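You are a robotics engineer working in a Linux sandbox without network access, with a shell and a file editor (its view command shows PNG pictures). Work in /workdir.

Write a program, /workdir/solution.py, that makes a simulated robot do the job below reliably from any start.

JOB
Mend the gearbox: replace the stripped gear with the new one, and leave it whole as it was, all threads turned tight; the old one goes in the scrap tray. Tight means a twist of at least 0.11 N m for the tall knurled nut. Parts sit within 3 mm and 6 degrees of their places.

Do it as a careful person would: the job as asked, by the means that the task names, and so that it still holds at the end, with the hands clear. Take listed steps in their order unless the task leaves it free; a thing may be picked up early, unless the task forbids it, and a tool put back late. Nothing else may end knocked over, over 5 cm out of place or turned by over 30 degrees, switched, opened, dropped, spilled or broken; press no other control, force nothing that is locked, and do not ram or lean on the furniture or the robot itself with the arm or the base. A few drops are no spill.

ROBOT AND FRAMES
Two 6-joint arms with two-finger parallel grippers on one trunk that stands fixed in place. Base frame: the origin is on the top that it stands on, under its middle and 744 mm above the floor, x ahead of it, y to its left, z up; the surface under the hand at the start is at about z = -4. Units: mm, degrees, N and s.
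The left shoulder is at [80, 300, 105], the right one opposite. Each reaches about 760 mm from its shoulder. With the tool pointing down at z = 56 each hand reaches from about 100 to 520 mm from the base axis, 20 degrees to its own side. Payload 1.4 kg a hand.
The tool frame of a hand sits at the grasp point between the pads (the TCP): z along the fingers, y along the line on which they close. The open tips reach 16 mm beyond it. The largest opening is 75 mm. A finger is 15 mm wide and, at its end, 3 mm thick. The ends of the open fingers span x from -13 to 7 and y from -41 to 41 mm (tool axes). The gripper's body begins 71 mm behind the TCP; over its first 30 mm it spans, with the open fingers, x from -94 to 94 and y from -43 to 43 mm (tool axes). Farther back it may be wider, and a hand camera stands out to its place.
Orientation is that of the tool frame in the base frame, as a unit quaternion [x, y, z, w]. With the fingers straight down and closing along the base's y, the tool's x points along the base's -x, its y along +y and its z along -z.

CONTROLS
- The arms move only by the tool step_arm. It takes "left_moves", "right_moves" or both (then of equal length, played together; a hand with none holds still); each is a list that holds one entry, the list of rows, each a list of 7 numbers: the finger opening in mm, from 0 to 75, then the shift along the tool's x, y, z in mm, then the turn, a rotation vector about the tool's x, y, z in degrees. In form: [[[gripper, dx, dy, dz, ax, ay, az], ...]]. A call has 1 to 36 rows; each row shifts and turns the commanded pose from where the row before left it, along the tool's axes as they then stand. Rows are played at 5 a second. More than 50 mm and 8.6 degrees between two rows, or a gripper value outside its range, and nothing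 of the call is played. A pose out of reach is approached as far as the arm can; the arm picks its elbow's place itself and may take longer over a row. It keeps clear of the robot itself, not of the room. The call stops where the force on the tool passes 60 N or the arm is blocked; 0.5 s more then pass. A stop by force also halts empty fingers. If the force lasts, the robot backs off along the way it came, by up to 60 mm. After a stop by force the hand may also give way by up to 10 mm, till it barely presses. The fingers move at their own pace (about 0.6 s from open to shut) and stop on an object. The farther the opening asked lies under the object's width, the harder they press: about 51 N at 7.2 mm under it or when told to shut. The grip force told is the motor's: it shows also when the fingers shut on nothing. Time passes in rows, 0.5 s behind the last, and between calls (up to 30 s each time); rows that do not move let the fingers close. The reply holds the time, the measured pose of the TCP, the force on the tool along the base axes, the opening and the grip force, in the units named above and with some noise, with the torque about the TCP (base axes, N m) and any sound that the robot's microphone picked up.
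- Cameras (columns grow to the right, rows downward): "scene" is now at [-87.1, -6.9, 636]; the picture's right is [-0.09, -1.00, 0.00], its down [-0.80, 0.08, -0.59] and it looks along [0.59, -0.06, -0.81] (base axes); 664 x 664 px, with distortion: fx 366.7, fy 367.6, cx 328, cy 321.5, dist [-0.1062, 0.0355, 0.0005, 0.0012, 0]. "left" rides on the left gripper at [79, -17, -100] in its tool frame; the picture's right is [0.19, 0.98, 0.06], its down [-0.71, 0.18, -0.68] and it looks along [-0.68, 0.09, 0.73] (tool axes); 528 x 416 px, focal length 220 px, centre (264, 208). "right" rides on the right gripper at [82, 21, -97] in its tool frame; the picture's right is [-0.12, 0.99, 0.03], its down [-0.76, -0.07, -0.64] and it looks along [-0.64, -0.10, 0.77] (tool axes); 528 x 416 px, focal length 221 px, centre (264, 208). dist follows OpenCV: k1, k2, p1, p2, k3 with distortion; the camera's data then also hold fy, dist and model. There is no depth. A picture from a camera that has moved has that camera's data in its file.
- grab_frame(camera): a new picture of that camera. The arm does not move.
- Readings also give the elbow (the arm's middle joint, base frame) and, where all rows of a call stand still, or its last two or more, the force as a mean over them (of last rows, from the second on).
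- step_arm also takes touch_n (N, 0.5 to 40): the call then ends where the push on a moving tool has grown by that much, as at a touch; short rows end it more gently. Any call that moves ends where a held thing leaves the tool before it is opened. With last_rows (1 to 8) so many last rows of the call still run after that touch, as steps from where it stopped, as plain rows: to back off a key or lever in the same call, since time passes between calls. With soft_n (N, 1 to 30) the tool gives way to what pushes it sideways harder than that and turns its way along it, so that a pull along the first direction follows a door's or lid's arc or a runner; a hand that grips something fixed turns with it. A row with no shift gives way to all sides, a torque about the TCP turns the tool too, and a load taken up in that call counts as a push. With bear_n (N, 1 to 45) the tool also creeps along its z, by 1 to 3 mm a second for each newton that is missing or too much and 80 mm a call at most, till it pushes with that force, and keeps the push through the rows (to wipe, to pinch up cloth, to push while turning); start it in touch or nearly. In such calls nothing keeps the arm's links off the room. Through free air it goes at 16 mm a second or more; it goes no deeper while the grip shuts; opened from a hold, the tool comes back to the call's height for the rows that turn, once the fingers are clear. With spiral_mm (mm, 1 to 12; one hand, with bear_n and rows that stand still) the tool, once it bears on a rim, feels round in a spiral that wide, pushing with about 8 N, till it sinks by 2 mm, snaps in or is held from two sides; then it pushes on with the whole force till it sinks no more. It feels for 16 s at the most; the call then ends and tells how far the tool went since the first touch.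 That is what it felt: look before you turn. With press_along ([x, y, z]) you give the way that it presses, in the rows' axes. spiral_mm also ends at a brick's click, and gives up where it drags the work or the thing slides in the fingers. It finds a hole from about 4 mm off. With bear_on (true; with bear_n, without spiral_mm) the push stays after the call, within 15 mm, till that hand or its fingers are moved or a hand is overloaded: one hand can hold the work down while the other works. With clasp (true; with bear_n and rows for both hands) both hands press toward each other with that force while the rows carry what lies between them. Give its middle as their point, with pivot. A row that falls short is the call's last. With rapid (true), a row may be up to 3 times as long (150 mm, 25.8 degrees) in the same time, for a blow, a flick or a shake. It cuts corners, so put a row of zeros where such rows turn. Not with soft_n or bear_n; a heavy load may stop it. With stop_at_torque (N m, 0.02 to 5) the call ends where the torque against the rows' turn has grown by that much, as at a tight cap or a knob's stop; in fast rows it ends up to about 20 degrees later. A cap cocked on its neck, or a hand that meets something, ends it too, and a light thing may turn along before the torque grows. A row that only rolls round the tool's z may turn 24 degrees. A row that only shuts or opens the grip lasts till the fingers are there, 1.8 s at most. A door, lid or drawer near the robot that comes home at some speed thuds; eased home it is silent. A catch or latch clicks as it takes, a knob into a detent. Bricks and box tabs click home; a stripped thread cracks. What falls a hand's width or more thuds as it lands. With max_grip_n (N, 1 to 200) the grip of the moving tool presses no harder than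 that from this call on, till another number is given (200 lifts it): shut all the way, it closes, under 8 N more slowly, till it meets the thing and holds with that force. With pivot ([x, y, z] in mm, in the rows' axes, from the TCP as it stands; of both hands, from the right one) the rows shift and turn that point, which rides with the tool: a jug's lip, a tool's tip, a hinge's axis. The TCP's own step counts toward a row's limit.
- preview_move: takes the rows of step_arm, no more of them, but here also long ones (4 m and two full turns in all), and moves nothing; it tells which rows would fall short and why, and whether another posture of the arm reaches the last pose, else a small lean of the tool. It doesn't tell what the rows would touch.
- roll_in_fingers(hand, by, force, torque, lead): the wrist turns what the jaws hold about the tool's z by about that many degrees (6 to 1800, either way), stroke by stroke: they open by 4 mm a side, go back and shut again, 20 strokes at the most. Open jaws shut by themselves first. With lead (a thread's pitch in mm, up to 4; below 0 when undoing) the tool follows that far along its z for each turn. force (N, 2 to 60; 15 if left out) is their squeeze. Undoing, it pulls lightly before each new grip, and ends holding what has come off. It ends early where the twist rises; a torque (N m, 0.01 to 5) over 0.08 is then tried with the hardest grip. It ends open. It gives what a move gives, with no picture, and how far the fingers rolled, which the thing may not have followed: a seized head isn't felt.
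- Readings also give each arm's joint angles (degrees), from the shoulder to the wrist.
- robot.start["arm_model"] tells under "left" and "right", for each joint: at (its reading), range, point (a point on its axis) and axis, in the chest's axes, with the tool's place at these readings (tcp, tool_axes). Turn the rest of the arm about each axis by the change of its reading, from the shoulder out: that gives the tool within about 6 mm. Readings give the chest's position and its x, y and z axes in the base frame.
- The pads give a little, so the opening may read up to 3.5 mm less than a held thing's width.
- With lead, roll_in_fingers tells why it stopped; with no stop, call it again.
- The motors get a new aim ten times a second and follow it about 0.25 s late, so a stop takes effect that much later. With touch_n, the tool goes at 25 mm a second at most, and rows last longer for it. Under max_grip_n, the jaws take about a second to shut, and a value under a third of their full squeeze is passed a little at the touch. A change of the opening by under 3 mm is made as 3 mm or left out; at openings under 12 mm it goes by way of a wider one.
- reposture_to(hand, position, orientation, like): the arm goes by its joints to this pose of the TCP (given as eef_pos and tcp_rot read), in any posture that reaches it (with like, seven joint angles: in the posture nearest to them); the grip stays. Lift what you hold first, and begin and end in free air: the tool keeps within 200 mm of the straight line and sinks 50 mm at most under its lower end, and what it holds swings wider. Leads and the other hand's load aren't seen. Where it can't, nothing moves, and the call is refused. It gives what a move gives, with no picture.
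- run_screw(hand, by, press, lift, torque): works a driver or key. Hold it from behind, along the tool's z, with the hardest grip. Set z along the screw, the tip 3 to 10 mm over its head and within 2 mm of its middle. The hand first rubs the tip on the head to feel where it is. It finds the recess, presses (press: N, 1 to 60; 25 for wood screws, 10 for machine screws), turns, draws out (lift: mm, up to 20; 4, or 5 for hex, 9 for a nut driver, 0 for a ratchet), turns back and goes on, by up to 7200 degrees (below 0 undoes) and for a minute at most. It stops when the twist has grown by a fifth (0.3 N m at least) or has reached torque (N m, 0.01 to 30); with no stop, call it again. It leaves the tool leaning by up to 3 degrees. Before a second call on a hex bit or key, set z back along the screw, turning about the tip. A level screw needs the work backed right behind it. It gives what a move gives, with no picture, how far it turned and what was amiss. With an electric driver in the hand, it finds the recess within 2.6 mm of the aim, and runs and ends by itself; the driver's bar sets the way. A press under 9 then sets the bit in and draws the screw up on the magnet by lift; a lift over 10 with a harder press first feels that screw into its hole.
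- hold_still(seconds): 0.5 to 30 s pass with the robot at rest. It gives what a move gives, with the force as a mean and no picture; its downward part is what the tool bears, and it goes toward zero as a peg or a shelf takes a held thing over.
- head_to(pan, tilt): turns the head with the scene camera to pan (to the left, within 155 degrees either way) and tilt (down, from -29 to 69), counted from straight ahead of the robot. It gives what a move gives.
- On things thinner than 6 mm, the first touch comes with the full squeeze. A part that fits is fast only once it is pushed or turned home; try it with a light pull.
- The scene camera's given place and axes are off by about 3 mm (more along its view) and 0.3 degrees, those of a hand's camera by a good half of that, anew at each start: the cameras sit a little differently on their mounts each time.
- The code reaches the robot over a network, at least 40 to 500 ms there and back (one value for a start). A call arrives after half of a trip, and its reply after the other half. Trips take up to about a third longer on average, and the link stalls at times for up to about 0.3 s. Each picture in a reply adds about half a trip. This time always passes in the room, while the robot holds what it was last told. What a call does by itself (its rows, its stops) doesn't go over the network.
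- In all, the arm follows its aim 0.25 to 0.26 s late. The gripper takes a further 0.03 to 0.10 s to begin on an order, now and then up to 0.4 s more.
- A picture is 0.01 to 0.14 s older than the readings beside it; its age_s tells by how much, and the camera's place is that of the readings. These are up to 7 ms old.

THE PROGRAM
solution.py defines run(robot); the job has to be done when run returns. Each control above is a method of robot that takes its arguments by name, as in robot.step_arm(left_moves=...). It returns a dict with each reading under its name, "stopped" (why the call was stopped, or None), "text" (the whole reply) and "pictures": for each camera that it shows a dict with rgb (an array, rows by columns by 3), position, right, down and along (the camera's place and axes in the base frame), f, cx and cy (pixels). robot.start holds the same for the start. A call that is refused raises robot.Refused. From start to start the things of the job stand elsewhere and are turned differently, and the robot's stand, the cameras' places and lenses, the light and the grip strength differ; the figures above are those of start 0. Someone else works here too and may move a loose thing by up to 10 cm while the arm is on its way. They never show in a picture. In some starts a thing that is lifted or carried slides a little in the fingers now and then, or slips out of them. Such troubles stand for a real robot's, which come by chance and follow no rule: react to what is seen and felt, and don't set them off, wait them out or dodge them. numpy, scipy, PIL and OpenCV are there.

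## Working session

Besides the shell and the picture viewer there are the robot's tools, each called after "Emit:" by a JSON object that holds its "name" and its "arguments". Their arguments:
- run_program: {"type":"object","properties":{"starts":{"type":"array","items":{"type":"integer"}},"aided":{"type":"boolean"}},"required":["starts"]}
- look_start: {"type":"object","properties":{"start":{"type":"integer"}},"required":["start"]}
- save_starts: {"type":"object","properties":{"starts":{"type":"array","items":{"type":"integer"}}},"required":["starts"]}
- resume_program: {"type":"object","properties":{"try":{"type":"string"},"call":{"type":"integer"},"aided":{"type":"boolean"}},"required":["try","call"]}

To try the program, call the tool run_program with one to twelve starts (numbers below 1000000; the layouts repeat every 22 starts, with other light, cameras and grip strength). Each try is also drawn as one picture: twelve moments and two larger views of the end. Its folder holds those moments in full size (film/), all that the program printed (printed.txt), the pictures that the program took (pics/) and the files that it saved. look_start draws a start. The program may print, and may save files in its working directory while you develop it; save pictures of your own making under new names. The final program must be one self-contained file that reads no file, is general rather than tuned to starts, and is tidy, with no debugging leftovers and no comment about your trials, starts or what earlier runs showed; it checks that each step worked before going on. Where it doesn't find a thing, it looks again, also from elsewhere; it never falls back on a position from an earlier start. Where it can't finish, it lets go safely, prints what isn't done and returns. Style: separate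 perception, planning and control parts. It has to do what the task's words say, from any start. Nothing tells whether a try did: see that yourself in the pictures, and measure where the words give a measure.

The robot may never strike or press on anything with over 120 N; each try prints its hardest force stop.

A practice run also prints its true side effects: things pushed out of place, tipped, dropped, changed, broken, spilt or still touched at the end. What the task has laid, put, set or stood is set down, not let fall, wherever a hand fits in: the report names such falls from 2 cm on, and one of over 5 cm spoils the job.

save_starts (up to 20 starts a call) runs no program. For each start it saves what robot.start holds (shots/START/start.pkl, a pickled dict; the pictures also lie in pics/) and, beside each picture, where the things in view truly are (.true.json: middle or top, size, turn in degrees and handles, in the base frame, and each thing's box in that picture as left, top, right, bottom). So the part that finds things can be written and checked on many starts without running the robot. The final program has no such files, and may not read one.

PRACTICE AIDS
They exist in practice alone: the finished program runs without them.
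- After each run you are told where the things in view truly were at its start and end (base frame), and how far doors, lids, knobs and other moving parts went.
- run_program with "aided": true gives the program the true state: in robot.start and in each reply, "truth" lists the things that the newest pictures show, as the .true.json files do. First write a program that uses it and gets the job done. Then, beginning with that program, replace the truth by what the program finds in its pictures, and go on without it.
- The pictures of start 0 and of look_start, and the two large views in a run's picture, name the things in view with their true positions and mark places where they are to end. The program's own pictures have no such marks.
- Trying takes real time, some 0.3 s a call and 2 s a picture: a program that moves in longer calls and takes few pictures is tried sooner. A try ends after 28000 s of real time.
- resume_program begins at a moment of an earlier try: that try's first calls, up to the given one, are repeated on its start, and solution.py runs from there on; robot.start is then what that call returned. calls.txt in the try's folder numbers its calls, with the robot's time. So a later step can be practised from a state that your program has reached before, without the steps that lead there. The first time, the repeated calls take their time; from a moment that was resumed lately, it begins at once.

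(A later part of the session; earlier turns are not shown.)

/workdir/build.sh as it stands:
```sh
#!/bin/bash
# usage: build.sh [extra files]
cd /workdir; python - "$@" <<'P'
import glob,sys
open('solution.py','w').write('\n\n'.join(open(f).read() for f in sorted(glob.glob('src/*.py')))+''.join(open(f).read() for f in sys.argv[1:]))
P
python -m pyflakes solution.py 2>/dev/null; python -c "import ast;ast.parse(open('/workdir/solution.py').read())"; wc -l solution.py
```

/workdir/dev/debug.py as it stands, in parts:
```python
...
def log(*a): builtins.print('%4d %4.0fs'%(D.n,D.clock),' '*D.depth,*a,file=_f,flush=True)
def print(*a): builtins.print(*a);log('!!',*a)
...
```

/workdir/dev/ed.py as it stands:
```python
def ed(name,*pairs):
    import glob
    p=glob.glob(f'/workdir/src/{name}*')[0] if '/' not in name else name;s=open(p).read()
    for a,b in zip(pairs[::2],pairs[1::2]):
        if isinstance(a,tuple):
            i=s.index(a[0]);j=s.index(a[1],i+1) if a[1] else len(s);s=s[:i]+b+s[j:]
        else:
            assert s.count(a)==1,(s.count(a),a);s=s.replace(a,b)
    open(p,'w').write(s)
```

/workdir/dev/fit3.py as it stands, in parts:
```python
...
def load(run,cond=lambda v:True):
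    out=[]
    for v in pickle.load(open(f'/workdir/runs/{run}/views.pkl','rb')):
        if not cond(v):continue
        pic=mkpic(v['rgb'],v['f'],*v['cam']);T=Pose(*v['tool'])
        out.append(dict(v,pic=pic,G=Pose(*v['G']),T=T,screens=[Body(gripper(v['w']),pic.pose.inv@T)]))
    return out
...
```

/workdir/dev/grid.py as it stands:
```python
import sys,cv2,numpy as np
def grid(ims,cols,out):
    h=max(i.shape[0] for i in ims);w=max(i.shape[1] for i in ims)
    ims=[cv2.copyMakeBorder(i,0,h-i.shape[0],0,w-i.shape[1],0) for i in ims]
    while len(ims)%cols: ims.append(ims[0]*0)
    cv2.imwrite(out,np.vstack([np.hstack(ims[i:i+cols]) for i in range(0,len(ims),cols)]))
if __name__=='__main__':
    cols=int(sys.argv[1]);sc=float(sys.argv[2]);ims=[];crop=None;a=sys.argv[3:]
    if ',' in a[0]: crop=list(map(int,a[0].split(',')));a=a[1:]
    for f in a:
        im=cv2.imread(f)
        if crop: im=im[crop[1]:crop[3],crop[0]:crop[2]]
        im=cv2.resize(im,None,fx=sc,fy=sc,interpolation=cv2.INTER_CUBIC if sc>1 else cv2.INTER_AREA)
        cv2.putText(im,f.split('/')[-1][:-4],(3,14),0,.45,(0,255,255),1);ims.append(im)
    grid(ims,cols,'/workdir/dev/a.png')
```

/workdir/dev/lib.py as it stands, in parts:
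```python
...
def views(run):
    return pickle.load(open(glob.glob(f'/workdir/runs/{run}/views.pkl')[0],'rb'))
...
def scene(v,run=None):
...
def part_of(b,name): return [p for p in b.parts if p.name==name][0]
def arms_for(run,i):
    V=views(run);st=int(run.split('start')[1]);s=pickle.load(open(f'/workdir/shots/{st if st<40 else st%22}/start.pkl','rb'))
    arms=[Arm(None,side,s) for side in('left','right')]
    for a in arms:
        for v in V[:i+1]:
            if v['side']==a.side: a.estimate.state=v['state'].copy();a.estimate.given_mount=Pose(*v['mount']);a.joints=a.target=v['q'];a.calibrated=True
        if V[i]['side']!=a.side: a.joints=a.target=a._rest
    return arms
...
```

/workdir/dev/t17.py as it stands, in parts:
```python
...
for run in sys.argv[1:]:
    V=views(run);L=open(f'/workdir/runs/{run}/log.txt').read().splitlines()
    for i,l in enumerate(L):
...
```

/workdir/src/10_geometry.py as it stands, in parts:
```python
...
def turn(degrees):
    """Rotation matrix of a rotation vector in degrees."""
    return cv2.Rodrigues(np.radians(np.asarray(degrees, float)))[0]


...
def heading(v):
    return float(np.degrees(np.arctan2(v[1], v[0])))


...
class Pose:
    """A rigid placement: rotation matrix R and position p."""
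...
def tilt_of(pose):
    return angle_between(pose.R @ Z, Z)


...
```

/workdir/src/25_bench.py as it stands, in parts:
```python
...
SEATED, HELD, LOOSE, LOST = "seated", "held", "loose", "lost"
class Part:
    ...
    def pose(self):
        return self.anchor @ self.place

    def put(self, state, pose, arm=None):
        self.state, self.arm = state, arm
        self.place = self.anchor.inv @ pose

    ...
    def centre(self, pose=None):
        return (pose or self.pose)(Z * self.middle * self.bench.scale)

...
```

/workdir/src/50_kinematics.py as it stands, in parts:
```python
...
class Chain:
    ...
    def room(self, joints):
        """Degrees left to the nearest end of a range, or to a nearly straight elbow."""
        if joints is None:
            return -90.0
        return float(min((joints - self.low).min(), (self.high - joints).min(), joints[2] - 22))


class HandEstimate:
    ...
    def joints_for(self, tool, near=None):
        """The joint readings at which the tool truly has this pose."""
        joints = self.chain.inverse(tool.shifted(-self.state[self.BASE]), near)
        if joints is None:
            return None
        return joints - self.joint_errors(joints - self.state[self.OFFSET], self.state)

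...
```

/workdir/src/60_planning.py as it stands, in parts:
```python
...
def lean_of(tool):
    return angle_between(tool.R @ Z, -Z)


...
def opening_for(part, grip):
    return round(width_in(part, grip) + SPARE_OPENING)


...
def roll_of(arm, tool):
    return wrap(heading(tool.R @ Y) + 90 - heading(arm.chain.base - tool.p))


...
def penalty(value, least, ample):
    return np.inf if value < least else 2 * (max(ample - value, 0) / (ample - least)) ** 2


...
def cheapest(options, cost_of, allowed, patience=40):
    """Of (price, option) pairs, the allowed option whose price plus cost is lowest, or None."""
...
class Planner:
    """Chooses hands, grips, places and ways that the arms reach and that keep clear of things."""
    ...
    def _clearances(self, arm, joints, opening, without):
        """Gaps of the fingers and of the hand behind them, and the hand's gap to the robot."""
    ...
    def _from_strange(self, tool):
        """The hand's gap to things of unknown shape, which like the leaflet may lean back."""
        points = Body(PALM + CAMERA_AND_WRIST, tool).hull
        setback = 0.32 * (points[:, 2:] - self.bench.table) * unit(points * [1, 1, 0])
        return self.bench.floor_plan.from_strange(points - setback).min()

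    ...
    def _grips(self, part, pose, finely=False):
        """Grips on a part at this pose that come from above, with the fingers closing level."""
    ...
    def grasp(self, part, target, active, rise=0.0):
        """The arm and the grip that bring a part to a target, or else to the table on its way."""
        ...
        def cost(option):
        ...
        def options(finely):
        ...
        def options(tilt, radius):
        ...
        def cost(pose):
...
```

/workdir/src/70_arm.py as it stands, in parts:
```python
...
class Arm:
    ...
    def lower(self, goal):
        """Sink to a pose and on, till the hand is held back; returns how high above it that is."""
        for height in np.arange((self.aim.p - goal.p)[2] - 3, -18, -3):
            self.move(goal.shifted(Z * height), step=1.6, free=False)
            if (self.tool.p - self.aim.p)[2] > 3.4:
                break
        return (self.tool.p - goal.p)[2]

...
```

View /workdir/dev/a.png

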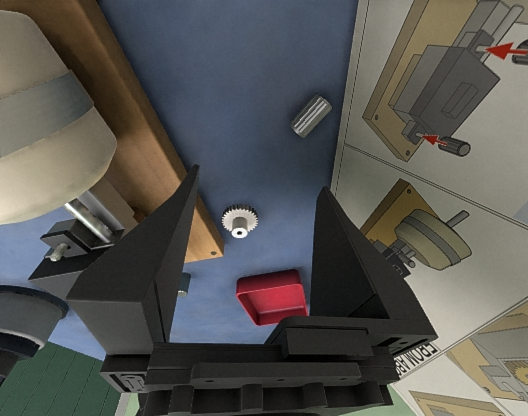

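View /workdir/runs/032_start117/film.png

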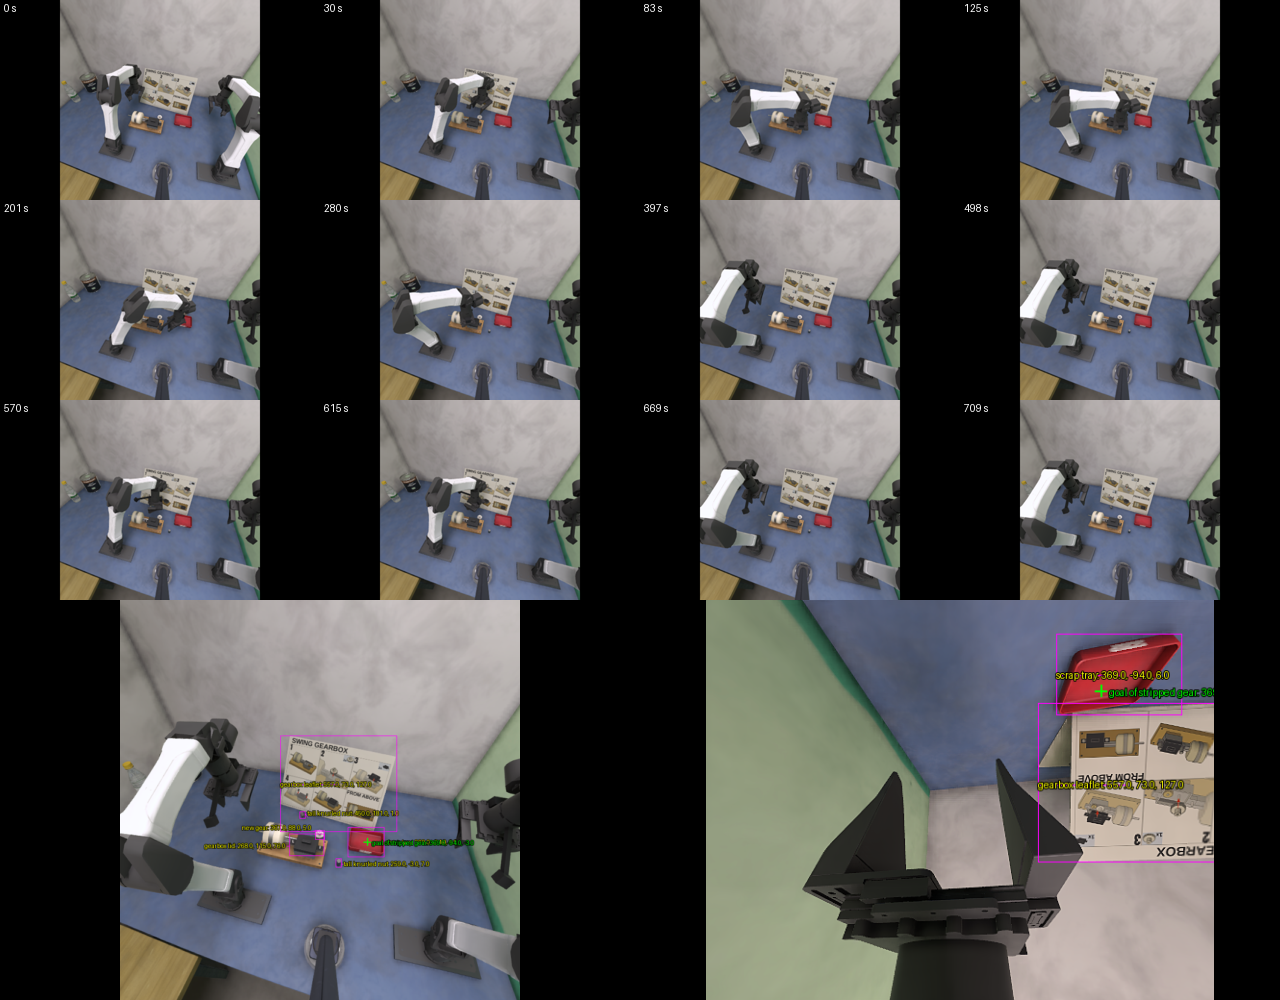

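```bash
cd /workdir/dev && cat > t22.py <<'E'
from lib import *
run,name=sys.argv[1].split(':')
n=int([l for l in open(f'/workdir/runs/{run}/log.txt') if 'no hand' in l][0].split()[0])
V=views(run);i=min(k for k,v in enumerate(V) if v['n']>n);j=max(k for k,v in enumerate(V) if v['n']<=n)
arms=arms_for(run,j);pic,B=scene(V[i],run);P=part_of(B,name);P.put(LOOSE,P.pose);pl=Planner(B,arms)
print(B.gearbox.p,heading(B.gearbox.R@X),P.centre(),heading(P.pose.R@Z),B.table)
for g in pl._grips(P,P.pose):
    for a in arms:
        T=P.pose@g;q=a.estimate.joints_for(T)
        if a.chain.room(q)>2.5 and abs(roll_of(a,T))<135:
            c=np.array([*pl._clearances(a,q,opening_for(P,g),P),pl._from_strange(T)])
            print(a.side,round(lean_of(g)),round(lean_of(T)),round(heading(T.R@Z)),round(roll_of(a,T)),round(a.chain.room(q)),c)
fp=B.floor_plan
print([k for k in vars(fp)])
E
python t22.py "032_start117:inner nut"; grep -n "class FloorPlan" -A75 ../src/*.py | cut -d- -f3- | cut -c1-130; cat ../src/20_models.py
```

```text
[264.8 117.8  -5. ] -91.23305645926962 [444.72 184.91   2.75] 38.843411366855655 -5.0
left 107 18 39 -124 3 [  5.93   4.08  40.   -25.63]
left 110 21 39 -124 4 [  5.67   1.41  40.   -21.  ]
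left 113 24 39 -124 5 [  5.42  -3.02  40.   -13.42]
left 116 27 39 -123 5 [ 5.19 -2.94 40.   -6.71]
left 119 30 39 -123 6 [ 4.97 -7.43 40.    3.  ]
left 122 33 39 -123 7 [  4.77 -10.54  40.     6.  ]
left 125 36 39 -123 8 [  4.59 -16.78  40.    15.  ]
left 128 39 39 -123 8 [  4.42 -22.56  40.    18.  ]
left 128 39 39 57 54 [  4.89  -7.76  40.   -20.12]
right 128 39 39 -13 30 [  4.88  -7.75  40.   -20.12]
left 125 36 39 57 52 [  5.03  -3.41  40.   -22.85]
right 125 36 39 -13 20 [  5.02  -3.41  40.   -22.85]
left 122 33 39 57 50 [  5.18  -4.66  40.   -27.17]
left 119 30 39 57 48 [  5.35  -5.27  40.   -32.31]
left 116 27 39 57 45 [  5.53  -0.04  40.   -37.11]
left 113 24 39 56 43 [  5.72   4.48  40.   -42.11]
left 110 21 39 56 41 [  5.94   9.7   40.   -47.43]
left 107 18 39 56 38 [  6.17  12.5   40.   -49.48]
left 104 15 39 56 36 [  6.41  16.7   40.   -54.33]
left 101 12 39 56 33 [  6.66  20.47  40.   -60.07]
left 98 9 39 56 31 [  6.92  22.11  40.   -66.  ]
left 95 6 39 56 28 [  7.19  24.51  40.   -72.  ]
left 92 3 39 56 25 [  7.47  29.34  40.   -75.06]
left 89 0 -69 55 23 [  7.76  40.    40.   -81.22]
left 86 3 -141 55 20 [  7.45  40.    40.   -87.46]
left 83 6 -141 55 16 [  7.14  40.    40.   -90.8 ]
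left 80 9 -141 55 13 [  6.85  40.    40.   -95.86]
left 77 12 -141 55 10 [  6.57  40.    40.   -97.72]
left 74 15 -141 55 6 [   6.3    40.     40.   -102.62]
left 71 18 -141 55 3 [   6.04   40.     40.   -104.79]
left 90 30 -50 -35 61 [  5.05 -14.15  40.   -35.11]
left 90 20 -49 -35 48 [  5.69  -1.82  40.   -51.79]
left 90 10 -46 -35 35 [  6.47   9.63  40.   -63.07]
left 90 1 39 -34 22 [  7.38  20.82  40.   -78.06]
left 90 10 123 -34 7 [  6.35  27.53  40.   -90.8 ]
['places', '_patches', '_areas', '_colours', '_bare_round', '_from_strange']
../src/40_survey.py:78:class FloorPlan:
    """Where the table is seen to be bare, and where things stand that aren't accounted for."""

    STEP = 3

    def __init__(self, picture, table, known):
        self.places = table_grid(self.STEP, table)
        pixels = picture.project(self.places)
        shown = picture.shows(pixels)
        bare = shown & (picture.sample(pixels, bare_table(picture)) > 0)
        odd = shown & ~bare
        for body in known:
            odd[odd] = ~body.hides(picture.pose.p, self.places[odd], 6)
        self._patches = ndimage.label(ndimage.binary_opening(odd, np.ones((4, 4))))[0]
        self._areas = np.bincount(self._patches.ravel()) * self.STEP ** 2
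        self._colours = picture.sample(pixels, picture.rgb)
        strange = (self._patches > 0) & (self._areas[self._patches] > 5000)
        self._bare_round = ndimage.distance_transform_edt(bare) * self.STEP
        self._from_strange = self.STEP * (ndimage.distance_transform_edt(~strange)
                                          - ndimage.distance_transform_edt(strange))

    def _read(self, table, points):
        cells = (np.asarray(points)[..., :2] - [WORK_X[0], WORK_Y[0]]) / self.STEP
        cells = np.clip(np.round(cells), 0, np.subtract(table.shape, 1)).astype(int)
        return table[cells[..., 0], cells[..., 1]]

    def bare_round(self, points):
        """Radius of the bare patch under each point."""
        return self._read(self._bare_round, points)

    def shun(self, point):
        """Take it that the table isn't bare at a point after all."""
        self._bare_round = np.minimum(self._bare_round, level_distance(self.places, point) - 30)

    def from_strange(self, points):
        """Level distance from each point to the nearest large odd patch; below zero within one."""
        return self._read(self._from_strange, points)

    def specks(self, part):
        """Middles of the odd patches that may be this part, the likeliest first."""
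        footprint = np.prod(np.ptp(part.body(Pose()).hull[:, :2], axis=0) + 6)
        found = []
        for label in np.flatnonzero((self._areas > footprint / 6) & (self._areas < footprint * 5)):
            patch = self._patches == label
            border = ndimage.binary_dilation(patch, iterations=3) & ~patch
            merit = (part.has_colour(np.median(self._colours[patch], 0))
                     + 2 * np.mean(self._bare_round[border] > 0)
                     - abs(np.log(self._areas[label] / footprint)))
            found.append((merit, self.places[patch].mean(0)))
        return [middle for _, middle in sorted(found, key=lambda entry: -entry[0])]
# =====================================================================================
# Shapes of the things, in mm at their nominal size
# =====================================================================================
# Gearbox frame: origin on the table midway between the studs, x away from the motor, z up.
# A part's frame has its origin in the middle of its underside.

BOARD_TOP, RIM = 18.5, 69.0
STUD_X, STUD_TOP, THREAD_LENGTH, PITCH = 48.0, 83.4, 4.7, 0.8
SHAFT_FOOT, SHAFT_TOP = np.array([-11.0, -3.0, 58.2]), 75.8
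MOTOR_AXIS = (0, 20.6, 60.1)
EAR, LID_ROOF, LID_TOP = 3.2, 17.4, 28.4
NUT_RADIUS, NUT_HEIGHT = 7.9, 27.2
GEAR_RADIUS, DISC, HUB_RADIUS, GEAR_HEIGHT = 18.3, 8.3, 7.8, 24.0
TRAY_FLOOR, TRAY_RIM = 4.0, 25.0

FRAME = [
    Block((-180.6, 65.15), (-40.1, 70), (1.2, BOARD_TOP), spacing=4),
    *(ring((x, y, BOARD_TOP + 0.5), 3.15, 10) for x in (-171.4, 55.9) for y in (-30.9, 60.7)),
    Round(MOTOR_AXIS, [(-170, 42.2), (-110, 42.2)], 0, [(-154, 42.5), (-133.9, 42.5)], 3),
    Round(MOTOR_AXIS, [(-180, 30), (-170, 41.2), (-110, 41.2), (-90, 25)], 0, sharp=False),
    Block((-215, -37), (14, 27), (54, 66), sharp=False),
    Block((-95, 25), (-10, 27), (BOARD_TOP, 45), sharp=False),
    Block((-36.9, 36.9), (-29.9, 29.9), (41.35, RIM), solid=False), rectangle(34.15, 27.15, RIM),
    Block((-36.7, 36.7), (-29.7, 29.7), (41.5, 58), sharp=False),
    *(Block((s * 34.5, s * 36.7), (-29.7, 29.7), (58, RIM - 0.2), sharp=False) for s in (-1, 1)),
    *(Block((-36.7, 36.7), (s * 27.5, s * 29.7), (58, RIM - 0.2), sharp=False) for s in (-1, 1)),
    *(Block((s * 36, s * 56.6), (-8.6, 8.6), (56.6, RIM - 0.1)) for s in (-1, 1)),
    *(Round((s * STUD_X, 0, 0), [(RIM, 2.47), (STUD_TOP, 2.47)]) for s in (-1, 1)),
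    Round(SHAFT_FOOT * [1, 1, 0], [(59.3, 2.46), (SHAFT_TOP, 2.46)])]
LID = [
    Block((-37, 37), (-29.95, 29.95), (0, LID_ROOF)), rectangle(34.15, 27.15, 0),
    *(Block((s * 34.5, s * 59.2), (-8.85, 8.85), (0, EAR)) for s in (-1, 1)),
    Block((-15.5, 15.5), (-5.05, 5.05), (LID_ROOF, LID_TOP)),
    *(ring((s * STUD_X, 0, z), 3.4, 10) for s in (-1, 1) for z in (0, EAR))]
NUT = [Round((0, 0, 0), [(0, NUT_RADIUS), (NUT_HEIGHT, NUT_RADIUS)],
             rings=[(0, NUT_RADIUS), (NUT_HEIGHT, 7.65)], spacing=1.2)]
GEAR = [
    Round((0, 0, 0), [(0, GEAR_RADIUS), (DISC, GEAR_RADIUS)], spacing=2.5),
    Round((0, 0, 0), [(DISC, HUB_RADIUS), (GEAR_HEIGHT, HUB_RADIUS)], spacing=1.5),
    *(ring((0, 0, z), 2.8) for z in (0, GEAR_HEIGHT))]


def tray_shapes(length, width):
    a, b = length / 2, width / 2
    return [Block((-a, a), (-b, b), (0, TRAY_FLOOR)),
            *(Block((s * (a - 6), s * a), (-b, b), (0, TRAY_RIM)) for s in (-1, 1)),
            *(Block((-a, a), (s * (b - 6), s * b), (0, TRAY_RIM)) for s in (-1, 1))]


# The robot's mast, and the plates and turrets of its arms, in the base frame.
STAND = [
    Round((10, 0, 0), [(-10, 57), (70, 45)]),
    Block((-30, 42), (-34, 34), (70, 560), ((-190, -135), (-25, 25))),
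    *(Block((14, 104), (s * 186, s * 412), (-10, 4)) for s in (-1, 1)),
    *(Round((65, s * 300, 0), [(0, 55), (150, 60)]) for s in (-1, 1))]

# The hand, in the tool's frame.
TIP, PAD = 15.0, 4.0  # the fingertips along z, and how far behind them a part is held
PALM = [Block((-94, 35), (-48, 48), (-130, -66), sharp=False),
        Block((-94, 0), (-85, 85), (-90, -64), sharp=False)]
CAMERA_AND_WRIST = [Block((35, 102), (-45, 45), (-130, -76)),
                    Block((-112, -5), (-36, 36), (-290, -130))]
# A ball round the fifth joint that holds its motor, however the wrist is turned.
WRIST_MOTOR = [Round((0, 0, 0), [(-56, 26), (-25, 58), (25, 58), (56, 26)], sharp=False)]


@lru_cache(maxsize=64)
def fingers(opening):
    shapes = []
    for side in (-1, 1):
        def ys(inner, outer):
            return side * (opening / 2 + inner), side * (opening / 2 + outer)
        shapes += [
            Block((-33.3, 5.8), ys(0.8, 8.45), (-18, 14), ((-6.2, 5.45), ys(0.05, 2.85)),
                  spacing=1.5),
            Block((-60, 14), ys(0, 30), (-66, -17), ((-33, 8), ys(0.3, 9)), sharp=False)]
    return shapes
```

```bash
cd /workdir/dev && python - <<'E'
import glob,re,collections
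H=collections.defaultdict(list)
for f in sorted(glob.glob('/workdir/runs/0[23]*/log.txt')):
    if int(f.split('/')[-2][:3])<22: continue
    L=open(f).read().split('\n')
    for i,l in enumerate(L):
        m=re.search(r' lower (-?[\d.]+)',l)
        if m:
            nxt=' '.join(L[i+1:i+8])
            kind='stand' if ('_stand' in nxt or 'meet the ground' in L[i+1]) else 'fit'
            if kind=='stand': H[kind].append((float(m.group(1)),f.split('/')[-2],l.split()[0],L[i+1][12:60]))
import numpy as np
v=np.array([h[0] for h in H['stand']]);print(len(v),np.percentile(v,[0,1,5,25,50,75,95,99,100]))
for h in sorted(H['stand'])[-32:]:print(h)
E
cat t21.py; python t21.py 029_start27 232 262
```

```text
410 [-10.6    -5.291  -3.355  -1.1     0.1     1.1     4.355   9.574  21.4  ]
(3.9, '030_start24', '1001', '   _let_go lid lost [ -66.3 -132.6   17.8] tilt ')
(4.0, '029_start24', '1357', '   _let_go lid lost [ -49.3 -116.8   18.9] tilt ')
(4.0, '029_start24', '438', '   _let_go lid lost [ -48.3 -118.1   19.5] tilt ')
(4.2, '028_start18', '204', '   _let_go lid loose [ 179.  -160.8   17.8] tilt')
(4.2, '029_start24', '1060', '   _let_go lid lost [ -49.2 -118.1   19.4] tilt ')
(4.2, '029_start24', '1121', '   _let_go lid lost [ -48.9 -117.    19.5] tilt ')
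(4.2, '029_start24', '376', '   _let_go lid lost [ -48.8 -116.3   19. ] tilt ')
(4.2, '030_start30', '504', '   _let_go inner nut lost [-265.5   94.9   19.3]')
(4.3, '023_start16', '249', '   _let_go lid loose [ 175.1 -157.1   18.5] tilt')
(4.3, '029_start24', '1233', '   _let_go lid lost [ -49.  -117.7   19.4] tilt ')
(4.3, '029_start24', '548', '   _let_go lid lost [ -48.8 -116.3   19.5] tilt ')
(4.4, '022_start82', '230', '   _let_go lid loose [ 187.5 -163.9   18.8] tilt')
(4.4, '029_start24', '884', '   _let_go lid lost [ -48.4 -118.3   19.2] tilt ')
(4.4, '030_start24', '1061', '   _let_go lid lost [ -67.1 -132.3   17.8] tilt ')
(4.4, '030_start24', '1649', '   _let_go lid lost [ -66.  -131.7   18.9] tilt ')
(4.6, '029_start24', '1294', '   _let_go lid lost [ -48.2 -118.7   19.7] tilt ')
(4.6, '029_start24', '945', '   _let_go lid lost [ -50.4 -117.4   19.1] tilt ')
(4.7, '029_start24', '776', '   _let_go lid lost [ -48.7 -118.5   19.9] tilt ')
(4.8, '029_start24', '663', '   _let_go lid lost [ -48.9 -117.6   19.7] tilt ')
(4.8, '029_start24', '723', '   _let_go lid lost [ -48.7 -117.2   19.7] tilt ')
(4.8, '030_start24', '1954', '   _let_go lid lost [ -68.1 -131.6   18.6] tilt ')
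(4.9, '029_start24', '605', '   _let_go lid lost [ -50.4 -117.4   19.7] tilt ')
(5.0, '029_start24', '831', '   _let_go lid lost [ -49.8 -118.3   20. ] tilt ')
(5.6, '030_start24', '879', '   _let_go lid lost [ -66.8 -132.5   19.4] tilt ')
(6.5, '028_start9', '307', '   _let_go lid loose [ -20.4 -125.7   20.1] tilt')
(7.0, '027_start4', '417', '   _let_go stripped gear lost [  59.4 -239.8   2')
(8.3, '023_start11', '174', '   _let_go outer nut lost [ 148.5 -213.7   23.5]')
(9.7, '023_start48', '292', '  _let_go stripped gear loose [143.7  75.5  28.1')
(9.7, '027_start7', '513', '   _let_go lid lost [  43.4 -147.6   23.9] tilt ')
(10.8, '028_start13', '249', '   _let_go outer nut lost [-240.1    3.6   26. ]')
(12.6, '029_start27', '238', "!! Trouble: the stripped gear didn't meet the gr")
(21.4, '027_start13', '178', "!! Trouble: the outer nut didn't meet the ground")
from lib import *
run=sys.argv[1];n0,n1=map(int,sys.argv[2:4]);V=views(run);j=max(i for i,v in enumerate(V) if v['n']<=n0+1)
arms=arms_for(run,j);k=V[j]['side']=='right';a=arms[k];pic,B=scene(V[j],run);pl=Planner(B,arms)
H=pickle.load(open(f'/workdir/runs/{run}/hist.pkl','rb'))
for n,tag,A in H:
    if n0<=n<=n1:
        q,t,w,tq=A[k];T=a.estimate.true_tool(q);G=a.estimate.true_tool(t)
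        print(n,tag[:10],q.round(1),(q-t).round(2),'z',G.p[2].round(1),G.change_to(T)[:3].round(1),np.round(pl._clearances(a,t,w,None)))
232 scrap stri [48.4 48.9 47.4 78.4 90.7 98.2] [ 0.13  0.25 -0.28  0.09  0.1   0.09] z 64.9 [-0.3 -0.9 -0.9] [31. 40. 40.]
233 check_hold [48.4 48.9 47.4 78.4 90.7 98.2] [ 0.13  0.25 -0.28  0.09  0.1   0.09] z 64.9 [-0.3 -0.9 -0.9] [31. 40. 40.]
234 _stand str [48.5 57.2 37.5 85.2 90.8 98.4] [ 0.04  0.46 -1.19  0.59 -0.11  0.16] z 36.8 [ 0.5 -1.5  1.5] [23. 40. 40.]
235 _stand str [48.2 57.1 38.6 84.5 91.  98.2] [-0.07  0.27 -0.04 -0.06  0.1   0.01] z 36.8 [ 0.8  0.5 -2.2] [23. 40. 40.]
236 _stand str [48.  56.4 39.9 83.8 90.6 98. ] [-0.16 -0.33  1.21 -0.71 -0.28 -0.16] z 36.8 [-0.3  1.2 -2.3] [23. 40. 40.]
237 _stand str [48.4 56.9 38.4 84.7 91.1 98.3] [-0.02  0.08 -0.27  0.11  0.12  0.09] z 36.8 [ 0.7 -0.   0.5] [23. 40. 40.]
238 lower  [48.4 56.9 38.3 84.6 90.9 98.1] [-0.01  0.29 -1.35  0.9  -0.02 -0.12] z 33.8 [ 0.5 -0.5  3.6] [21. 40. 40.]
239 recover  [48.4 56.9 38.2 84.6 90.7 97.9] [-0.01 -0.02 -0.11 -0.06 -0.18 -0.16] z 37.4 [ 0.  -0.7  0.8] [23. 40. 40.]
240 recover  [47.9 49.9 46.2 79.3 90.4 98.1] [-0.11  0.01  0.29 -0.16 -0.14  0.12] z 62.4 [ 0.2  0.5 -1.3] [33. 40. 40.]
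241 scrap stri [47.9 49.9 46.2 79.3 90.4 98.1] [-0.11  0.01  0.29 -0.16 -0.14  0.12] z 62.4 [ 0.2  0.5 -1.3] [33. 40. 40.]
242 scrap stri [47.9 49.9 46.2 79.3 90.4 98.1] [-0.11  0.01  0.29 -0.16 -0.14  0.12] z 62.4 [ 0.2  0.5 -1.3] [33. 40. 40.]
243 scrap stri [48.3 49.3 46.8 78.9 90.8 98. ] [ 0.06  0.7  -0.91  0.54  0.25 -0.09] z 64.8 [ 0.5 -0.3 -1.8] [31. 40. 40.]
244 check_hold [48.3 49.3 46.8 78.9 90.8 98. ] [ 0.06  0.7  -0.91  0.54  0.25 -0.09] z 64.8 [ 0.5 -0.3 -1.8] [31. 40. 40.]
245 _stand str [48.5 56.5 38.7 84.5 90.9 98.2] [ 0.08 -0.27  0.05 -0.07 -0.02 -0.01] z 37.1 [-0.3 -0.7  2. ] [23. 40. 40.]
246 _stand str [48.2 56.8 38.2 84.8 90.9 98.2] [ 0.   -0.02 -0.48  0.22 -0.02  0.01] z 37.0 [ 0.5 -0.7  2.3] [23. 40. 40.]
247 _stand str [48.1 56.8 39.  84.3 90.9 98.2] [-0.06  0.06  0.31 -0.28 -0.03  0.06] z 37.0 [ 0.4  0.2 -1.8] [23. 40. 40.]
248 _stand str [48.3 57.  37.7 85.3 90.8 98.1] [-0.09  0.26 -1.03  0.74 -0.07 -0.09] z 37.0 [0.6 0.2 2.4] [23. 40. 40.]
249 lower  [48.4 56.6 40.  83.7 90.9 98.2] [ 0.06 -0.04  0.29 -0.05 -0.    0.02] z 34.0 [-0.9  0.3 -0.9] [21. 40. 40.]
250 lower  [48.4 56.4 40.9 82.9 90.9 98.2] [ 0.   -0.    0.21 -0.02 -0.   -0.01] z 31.0 [-0.5  0.5 -0.9] [18. 40. 40.]
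251 lower  [48.3 56.2 41.9 82.1 90.9 98.2] [-0.02 -0.09  0.37 -0.08 -0.    0.04] z 28.0 [-0.5  0.8 -0.9] [15. 40. 40.]
252 lower  [48.4 56.1 42.7 81.3 91.  98.3] [ 0.08 -0.12  0.22 -0.05  0.07  0.08] z 25.0 [-0.7  0.  -0.1] [12. 40. 40.]
253 lower  [48.3 56.  42.9 81.1 90.8 98. ] [-0.05 -0.13 -0.37  0.47 -0.07 -0.21] z 22.0 [-0.2  0.5  2.7] [ 9. 40. 40.]
254 lower  [48.3 55.5 43.9 80.4 91.  98.5] [ 0.02 -0.51 -0.25  0.56  0.12  0.29] z 19.0 [-0.2  0.5  5.2] [ 6. 40. 40.]
255 _let_go st [48.3 55.6 43.6 80.7 91.1 98.5] [ 0.01  0.09 -0.3   0.31  0.03  0.01] z 24.3 [-0.2  0.2  0.5] [11. 40. 40.]
256 _let_go st [48.2 55.5 44.1 80.3 90.9 98.6] [-0.06 -0.05  0.27 -0.07 -0.08  0.15] z 24.3 [-0.1  0.6 -0.7] [11. 40. 40.]
257 _let_go st [48.5 55.5 39.1 85.  91.1 98.3] [ 0.09  0.05  0.54 -0.19  0.09 -0.19] z 48.3 [-1.3  0.7 -2.9] [24. 40. 40.]
258 confirm st [48.5 55.5 39.1 85.  91.1 98.3] [ 0.09  0.05  0.54 -0.19  0.09 -0.19] z 48.3 [-1.3  0.7 -2.9] [24. 40. 40.]
259 grasp new  [48.4 55.6 38.9 85.1 91.2 98.2] [ 0.04  0.11  0.31 -0.1   0.2  -0.22] z 48.3 [-0.5  0.9 -2.4] [24. 40. 40.]
260 grasp new  [48.4 55.6 38.9 85.1 91.2 98.2] [ 0.04  0.11  0.31 -0.1   0.2  -0.22] z 48.3 [-0.5  0.9 -2.4] [24. 40. 40.]
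261 grasp new  [48.4 55.6 38.9 85.1 91.2 98.2] [ 0.04  0.11  0.31 -0.1   0.2  -0.22] z 48.3 [-0.5  0.9 -2.4] [24. 40. 40.]
262 take new g [ 62.8  19.7  98.8  62.   90.8 -31. ] [-0.01  0.01  0.37 -0.27 -0.06 -0.14] z 43.1 [-0.4  0.7 -1.6] [12. 35. 40.]
```

```bash
cd /workdir/dev && cat > t23.py <<'E'
from lib import *
run,name=sys.argv[1].split(':')
n=int([l for l in open(f'/workdir/runs/{run}/log.txt') if 'no hand' in l][0].split()[0])
V=views(run);i=min(k for k,v in enumerate(V) if v['n']>n);j=max(k for k,v in enumerate(V) if v['n']<=n)
arms=arms_for(run,j);pic,B=scene(V[i],run);P=part_of(B,name);P.put(LOOSE,P.pose);pl=Planner(B,arms)
p0=P.pose;c=P.centre();print(run,c,tilt_of(p0))
for skew in (-40,-30,-20,-10,0,10,20,30,40):
    pose=Pose(p=c)@Pose(turn(Z*skew))@Pose(p=-c)@p0
    R=[]
    for g in pl._grips(P,pose,True):
        for a in arms:
            T=pose@g
            if abs(roll_of(a,T))>135: continue
            q=a.estimate.joints_for(T)
            if a.chain.room(q)>2.5:
                k=np.array([*pl._clearances(a,q,opening_for(P,g),P),pl._from_strange(T)])
                R.append(((k-[.5,3,3,-5]).min().round(1),a.side,round(lean_of(g)),round(lean_of(T)),round(roll_of(a,T)),k))
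    R.sort(key=lambda r:-r[0]);print(skew,len(R),*(R[0] if R else []))
E
python t23.py "032_start117:inner nut"; grep -l "no hand gets" ../runs/0[23]*/log.txt | while read f; do echo $f $(grep -c "no hand gets" $f) $(grep "no hand gets" $f | head -1) $(tail -2 $f | head -1 | cut -c1-40); done
```

```text
032_start117 [444.72 184.91   2.75] 89.04883367182575
-40 183 -14.2 left 113 27 16 [  2.23 -11.19  40.   -16.16]
-30 187 -10.0 left 119 30 26 [  5.35  -6.96  40.   -12.  ]
-20 194 -9.6 left 116 29 36 [ 2.03 -6.59 40.   -6.71]
-10 203 -10.5 left 119 32 45 [  1.97  -7.5   40.   -12.37]
0 303 -4.2 left 110 24 -124 [ 2.17 -1.18 40.    3.  ]
10 401 -0.9 left 110 24 -115 [ 2.29  2.07 40.   -3.  ]
20 473 -1.7 left 98 15 -104 [ 3.27  6.37 40.   -6.71]
30 534 -8.4 left 95 13 -94 [  3.58  11.89  40.   -13.42]
40 526 -12.5 left 107 22 96 [  2.65  19.88  40.   -17.49]
../runs/020_start58/log.txt 1 222 374s !! Trouble: no hand gets at the new gear. 662 980s !! The gearbox is mended.
../runs/023_start40/log.txt 1 487 602s !! Trouble: no hand gets at the stripped gear. 488 609s !! Not done: scrap the strip
../runs/027_start13/log.txt 5 662 845s !! Trouble: no hand gets at the outer nut. 775 996s !! Not done: screw on the ou
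../runs/028_start19/log.txt 1 513 727s !! Trouble: no hand gets at the inner nut. 832 1184s !! Not done: screw on the in
../runs/029_start36/log.txt 1 123 229s !! Trouble: no hand gets at the outer nut. 242 426s !! Not done: take off the ou
../runs/030_start28/log.txt 1 391 572s !! Trouble: no hand gets at the inner nut. 605 1013s !! Not done: take off the in
../runs/032_start117/log.txt 6 289 486s !! Trouble: no hand gets at the inner nut. 435 709s !! Not done: take off the in
```

```bash
cd /workdir/dev && python - <<'E'
import json,glob
for s in (7,5,13):
    f=glob.glob(f'/workdir/shots/{s}/pics/*scene.true.json')[0]
    T=json.load(open(f))
    T=T if isinstance(T,list) else T.get('things',T)
    for t in T:
        if 'leaflet' in str(t)[:80]: print(s,t)
E
for r in "027_start13:outer nut" "028_start19:inner nut" "029_start36:outer nut" "030_start28:inner nut"; do python t23.py "$r" 2>&1 | tail -10; done
```

```text
7 {'name': 'gearbox leaflet', 'centre': [557.0, 73.0, 127.0], 'size': [425.0, 195.0, 268.0], 'yaw': -98.0, 'tilt': 0, 'foot_top_z': [-7.0, 261.0], 'box': [245, 223, 407, 352]}
5 {'name': 'gearbox leaflet', 'centre': [567.0, 239.0, 131.0], 'size': [417.0, 191.0, 263.0], 'yaw': -95.0, 'tilt': 0, 'foot_top_z': [-1.0, 263.0], 'box': [176, 159, 333, 284]}
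13 {'name': 'gearbox leaflet', 'centre': [612.0, -4.0, 122.0], 'size': [415.0, 190.0, 262.0], 'yaw': -84.0, 'tilt': 0, 'foot_top_z': [-9.0, 254.0], 'box': [111, 85, 354, 281]}
027_start13 [335.65 -85.38   2.36] 88.88315559142482
-40 684 0.9 right 80 9 88 [  1.39   7.65  40.   111.49]
-30 675 0.3 left 90 1 -79 [  0.76   9.18   8.89 105.04]
-20 626 -1.9 right 89 12 -71 [-1.41 12.8  40.   96.19]
-10 559 -2.1 right 74 16 -60 [-1.58 18.27 40.   47.43]
0 478 -1.1 right 80 11 -50 [-0.58 14.01 40.   63.  ]
10 376 -0.0 right 74 16 -40 [ 0.45 20.19 40.   57.08]
20 502 -0.1 right 74 16 -31 [ 0.37 17.72 40.   60.  ]
30 528 -0.6 right 83 6 -21 [-0.11  3.23 40.   80.5 ]
40 544 -0.9 left 92 3 -98 [ -0.36   3.08  21.18 111.  ]
028_start19 [281.65  71.77  60.07] 87.98308413088186
-40 371 -1.7 left 49 41 -33 [ -1.19   8.79  40.   118.79]
-30 455 -3.5 right 91 3 54 [-3.04 40.   17.15 70.8 ]
-20 525 -3.6 left 90 2 79 [-3.12 40.   40.   80.61]
-10 546 -1.7 left 90 2 89 [-1.18 40.   40.   91.24]
0 556 -1.7 left 90 2 99 [-1.18 40.   40.   93.34]
10 550 -2.7 left 90 10 109 [ -2.24  22.87  40.   103.23]
20 561 -3.5 left 85 3 28 [-2.98 40.   40.   64.2 ]
30 550 -3.5 left 85 3 38 [-2.97 40.   40.   60.  ]
40 600 -2.8 left 103 15 47 [-2.34 20.82 40.   39.12]
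029_start36 [194.75   7.86  17.19] 82.49867822794708
-40 855 0.7 left 103 24 -98 [  1.24  21.68   3.68 143.56]
-30 782 0.2 left 94 13 -90 [  0.68  13.73  13.12 128.16]
-20 754 -0.2 right 118 38 -34 [  0.34  24.51   6.17 123.33]
-10 699 0.2 right 112 32 -23 [  0.65  27.93  25.43 113.21]
0 632 -0.2 left 94 12 -62 [  0.26  14.28  12.78 138.72]
10 550 -0.2 right 118 38 -2 [  0.34  22.91  40.   111.32]
20 440 -0.6 left 97 15 -42 [ -0.1   19.12  35.8  123.  ]
30 433 -0.1 left 97 15 -31 [  0.38  20.85  14.38 108.  ]
40 429 -1.0 left 97 15 -22 [-0.53 18.28 18.39 87.  ]
030_start28 [ 51.91 181.76   4.  ] 95.43752336233064
-40 644 6.5 left 92 7 59 [ 6.98 40.    9.73 91.59]
-30 736 5.7 right 59 36 -116 [  6.24  17.74   9.24 152.41]
-20 758 5.7 left 59 36 78 [  6.25  17.74   9.25 134.16]
-10 765 6.9 left 128 33 -82 [  7.4   25.    10.37 140.07]
0 769 7.6 left 116 21 -74 [  8.12  40.    11.12 117.96]
10 765 6.9 left 128 33 -63 [  7.4   25.    10.04 111.  ]
20 730 6.8 left 101 8 -57 [ 7.57 40.    9.75 65.8 ]
30 640 3.5 left 93 12 -53 [ 5.34 40.    6.54 34.21]
40 445 -0.8 right 131 36 -46 [ 6.27 22.33  2.16 61.55]
```

```bash
cd /workdir && cat src/75_scout.py; cat dev/faults.py
```

```text
# =====================================================================================
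# Control: getting about and looking
# =====================================================================================


def head_pictures(link):
    """Pictures of the head's camera: as it stands, then turned to other sides."""
    yield link.picture("scene")
    for pan, tilt in ((0, 60), (30, 55), (-30, 55)):
        link.call("head_to", pan=pan, tilt=tilt)
        yield link.picture("scene")


def survey(link):
    """The bench, as the head's camera finds it with the hands out of the way."""
    for arm in link.arms:
        arm.move(arm.rest, step=16)
    for picture in head_pictures(link):
        gearbox = find_gearbox(picture)
        if gearbox:
            bench = Bench(*gearbox)
            bench.tray = find_tray(picture, bench.table)
            if bench.tray:
                bench.floor_plan = FloorPlan(picture, bench.table, bench.things() + [bench.stand])
                return bench
    raise Trouble("the gearbox or the scrap tray isn't to be seen")


class Scout:
    """Takes one hand at a time over the bench, and keeps what is known of both up to date."""

    def __init__(self, link, bench, planner):
        self.link, self.bench, self.planner = link, bench, planner
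        self.arm = min(link.arms, key=lambda arm: level_distance(arm.chain.base, bench.gearbox.p))
        size = self.arm.estimate.SIZE
        self.arm.estimate.covariance[size, size] = 1.5 ** 2

    def travel(self, goal):
        path = self.planner.route(self.arm, goal)
        if path is None:
            raise Trouble(f"there is no clear way for the {self.arm.side} hand")
        self.arm.follow(path)

    def withdraw(self):
        if not self.arm.waits:
            self.travel(self.arm.rest)

    def use(self, arm):
        """Make an arm the working one; the first time, find where its hand truly is."""
        if arm is not self.arm:
            self.withdraw()
            self.arm = arm
        top = self.bench.lid.seat(Z * LID_TOP)
        for height in (60, 90, 130):
            if not arm.calibrated:
                for lookout in self.planner.lookouts(arm, top, height, 3):
                    self.travel(lookout)
                    self.look()
                arm.calibrated = arm.fixes >= 3
        if not arm.calibrated:
            raise Trouble(f"the {arm.side} hand's camera doesn't find the gearbox")

    def look(self):
        """A picture from the working hand, which also corrects the hand's pose."""
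        arm = self.arm
        picture = self.link.picture(arm.side)
        arm.take_camera(picture.pose)
        if arm.width > WIDE_OPEN - 3:
            calibrate_mount(picture, arm.estimate, arm.width)
        picture.hands = [Body(fingers(hand.width) + PALM, hand.tool) for hand in self.link.arms]
        arm.fixes += track_gearbox(picture, arm.estimate, arm.joints, self.bench)
        picture.hands = [body.at(hand.tool) for body, hand in zip(picture.hands, self.link.arms)]
        picture.pose = arm.tool @ arm.estimate.mount()
        return picture

    def look_round(self, point, height, count):
        """Pictures of a point from several sides."""
        self.use(self.planner.nearer_arm(point, self.arm))
        pictures = []
        for lookout in self.planner.lookouts(self.arm, point, height, count):
            path = self.planner.route(self.arm, lookout)
            if path:
                self.arm.follow(path)
                self.arm.grip(WIDE_OPEN)
                pictures.append(self.look())
        return pictures

    def find_tray(self):
        self.withdraw()
        for picture in head_pictures(self.link):
            tray = find_tray(picture, self.bench.table)
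            if tray:
                self.bench.tray = tray
                return
        raise Trouble("the scrap tray isn't to be seen")

    def _specks(self, part):
        """Points at which the head's camera sees something that may be this part."""
        bench = self.bench
        self.withdraw()
        picture = self.link.picture("scene")
        bench.tray = find_tray(picture, bench.table) or bench.tray
        specks = FloorPlan(picture, bench.table, bench.things() + [bench.stand]).specks(part)
        return [speck + 10 * Z for speck in specks
                if -80 < speck[0] < 600 and abs(speck[1]) < SIDEWAYS]

    def _hints(self, part):
        """Points near which to look for a part: what the head sees, then what is hidden from it."""
        bench = self.bench
        yield from self._specks(part)[:1]
        specks = self._specks(part)
        yield from specks[:2]
        yield np.r_[part.centre()[:2], bench.table + 25]
        yield bench.lid.seat(Z * LID_TOP)
        yield from specks[2:5]
        yield from bench.gearbox([(-60, -75, 25), (100, 0, 25), (0, 105, 25), (-130, 105, 25),
                                  (-180, -75, 25)])
        yield bench.tray.pose(Z * TRAY_RIM)
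        yield from table_grid(130, bench.table + 10, (110, 380), (-130, 140)).reshape(-1, 3)

    def find(self, part):
        """Search for a part whose place isn't known, and measure from close by how it lies."""
        if part.state != LOST:
            return
        for point in self._hints(part):
            pose = spot_part(self.look_round(point, 85, 3), part, point, 110)
            if pose is not None and self._measure(part, pose):
                return
        raise Trouble(f"the {part.name} isn't to be found")

    def _measure(self, part, pose):
        top = np.r_[part.centre(pose)[:2], part.body(pose).hull[:, 2].max()]
        pictures = self.look_round(top, 35, 3 if tilt_of(pose) < 12 else 5)
        pose = measure_part(pictures, part, pose)
        if pose is not None:
            part.put(SEATED if part.is_on_its_pin(pose) else LOOSE, pose)
        return pose is not None

    def confirm(self, part, doubt):
        """See a part where it is thought to lie, if need be from other sides; returns its pose."""
        seen = Sighting(self.look(), part, part.pose, doubt)
        if seen.good:
            return seen.pose
        pictures = self.look_round(part.centre() + 20 * Z, 35, 3)
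        pose, merit = triangulate(pictures, part, part.pose, doubt + doubt_of(1, 2.5, 0, 0))
        if merit < BORNE_OUT:
            part.lose()
            raise Trouble(f"the {part.name} isn't where it should be")
        return pose

    def check_hold(self, part, slide=3.0):
        """Feel that a part is still held, and see whether it has slid in the fingers."""
        arm = self.arm
        if arm.width < width_in(part, part.place.inv) - 6:
            raise Trouble(f"the {part.name} is no longer between the fingers")
        picture = self.look()
        axes = np.kron(np.eye(2), arm.tool.R)
        doubt = axes @ np.diag([3, 0.3, slide, 0.5, 4, 0.5]) ** 2 @ axes.T
        as_taken = Sighting(picture, part, part.pose, doubt_of(0.1, 0.1, 0.1, 0.1), tries=0)
        seen = Sighting(picture, part, part.pose, doubt)
        if seen.good and seen.agreement > as_taken.agreement + 0.12:
            part.put(HELD, seen.pose, arm)
        return picture


# ---------------- fault injection ----------------
import os;SEED=7
_follow=Arm.follow
class FI: rng=None;plan=None;seen=[]
def follow(self,path,**k):
    b=D.bench;load=b and b.load_of(self)
    if load and len(path)>4 and D.tag.split()[0] in('park','fit','scrap') and k=={}:
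        if FI.rng is None:
            FI.rng=np.random.default_rng(int(abs(SEED+self.link.robot.start["left_ft_force"][0]*1000+self.link.robot.start['left_eef_pos'][0]*10)))
            FI.plan=set(FI.rng.choice(8,2,replace=False));log('FAULT plan',FI.plan,os.getcwd())
        key=(load.name,b.old_gear.state==SEATED or load is b.old_gear)
        if key not in FI.seen:
            FI.seen.append(key)
            if len(FI.seen)-1 in FI.plan:
                n=1+int(FI.rng.uniform()**1.5*(len(path)-1))
                _follow(self,path[:n],free=False);log('FAULT drop',tell(load),n,len(path))
                self.grip(round(self.width)+12);self.grip(0);self.start_afresh()
                self.link.call('grab_frame',camera='scene');log('FAULT now',tell(load))
                raise Trouble('the held thing left the tool')
    return _follow(self,path,**k)
Arm.follow=follow
```

```bash
cd /workdir/dev && sed -n 1,30p ../src/10_geometry.py && python - <<'E'
from ed import ed
ed('60','''    def strain(self, arm, tool, opening, without=None, rise=0.0):
        """How awkward a pose and a straight rise from it are; infinite if impossible."""
''','''    def strain(self, arm, tool, opening, without=None, rise=0.0, leeway=0.0):
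        """How awkward a pose and a straight rise from it are; infinite if impossible.

        The hand's shapes are drawn on the large side; leeway takes that much off them."""
''',
'''        return (penalty(room, 2.5, 10) + penalty(tips, 0.5, 3) + 2 * penalty(hand, 3, 18)
                + 2 * penalty(own, 3, 28) + 4 * penalty(self._from_strange(tool), -5, 25))
''','''        return (penalty(room, 2.5, 10) + 2 * penalty(own, 3, 28)
                + penalty(tips + leeway / 2, 0.5, 3) + 2 * penalty(hand + leeway, 3, 18)
                + 4 * penalty(self._from_strange(tool) + 2 * leeway, -5, 25))
''',
'''        def cost(option):
            arm, grip = option
            lift = part.pin + 4 if part.state == SEATED else 0
            strain = self.strain(arm, pose @ grip, opening_for(part, grip), part, lift)
''','''        def cost(leeway, option):
            arm, grip = option
            lift = part.pin + 4 if part.state == SEATED else 0
            strain = self.strain(arm, pose @ grip, opening_for(part, grip), part, lift, leeway)
''',
'''        return cheapest(options(False), cost, allowed) or cheapest(options(True), cost, allowed)
''','''        for finely, leeway in ((False, 0), (True, 0), (True, 4)):
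            plan = cheapest(options(finely), partial(cost, leeway), allowed)
            if plan is not None:
                break
        return plan
''')
ed('80','''        if not -12 < self.arm.lower(tool) < 11:
''','''        height = self.arm.lower(tool)
        if height > 5:  # a joint that sticks feels like the ground, but gives to another push
            height = self.arm.lower(tool)
        if not -12 < height < 11:
''')
ed('10','from functools import ','from functools import partial, ')
E
grep -n "^from functools" ../src/*.py
```

```text
from contextlib import suppress
from functools import cached_property, lru_cache
from itertools import product, takewhile

import cv2
import numpy as np
from scipy import ndimage
from scipy.spatial.transform import Rotation

# =====================================================================================
# Geometry
# =====================================================================================

X, Y, Z = np.eye(3)


def unit(v):
    v = np.asarray(v, float)
    return v / np.maximum(np.linalg.norm(v, axis=-1, keepdims=True), 1e-12)


def wrap(angle, period=360.0):
    return (angle + period / 2) % period - period / 2


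def turn(degrees):
    """Rotation matrix of a rotation vector in degrees."""
    return cv2.Rodrigues(np.radians(np.asarray(degrees, float)))[0]


../src/10_geometry.py:2:from functools import partial, cached_property, lru_cache
```

```bash
cd /workdir && sed -i 's/from functools import partial, cached_property, lru_cache/from functools import cached_property, lru_cache, partial/' src/10_geometry.py && ./build.sh dev/debug.py && sed -n 218,226p runs/032_start117/calls.txt | cut -c1-120; wc -l runs/032_start117/calls.txt; cd dev; cat > t24.py <<'E'
from lib import *
import time
for arg in sys.argv[1:]:
    run,name=arg.split(':')
    n=int([l for l in open(f'/workdir/runs/{run}/log.txt') if 'no hand' in l][0].split()[0])
    V=views(run);i=min(k for k,v in enumerate(V) if v['n']>n);j=max(k for k,v in enumerate(V) if v['n']<=n)
    arms=arms_for(run,j);pic,B=scene(V[i],run);P=part_of(B,name);P.put(LOOSE,P.pose);pl=Planner(B,arms)
    t=time.time();plan=pl.grasp(P,None,arms[V[j]['side']=='right'])
    if plan is None: print(run,None,time.time()-t);continue
    a,g=plan;T=P.pose@g;q=a.estimate.joints_for(T)
    print(run,a.side,round(lean_of(g)),round(lean_of(T)),round(roll_of(a,T)),np.array([*pl._clearances(a,q,opening_for(P,g),P),pl._from_strange(T)]),time.time()-t)
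E
python t24.py "032_start117:inner nut" "027_start13:outer nut" "028_start19:inner nut" "029_start36:outer nut"
```

```text
2370 solution.py
218 390.9 s step_arm
219 392.2 s step_arm
220 395.7 s step_arm
221 396.0 s grab_frame
222 396.8 s grab_frame
223 398.4 s preview_move
224 398.9 s preview_move
225 399.2 s preview_move
226 403.1 s step_arm
435 runs/032_start117/calls.txt
032_start117 left 113 25 -125 [ 3.76  0.25 40.   -9.49] 5.982888698577881
027_start13 right 77 12 -50 [-0.68 23.23 40.   63.  ] 4.58219838142395
028_start19 left 90 2 99 [-1.18 40.   40.   93.34] 5.258853197097778
029_start36 left 85 3 -61 [  0.3    9.06  16.07 134.73] 6.25537633895874
```

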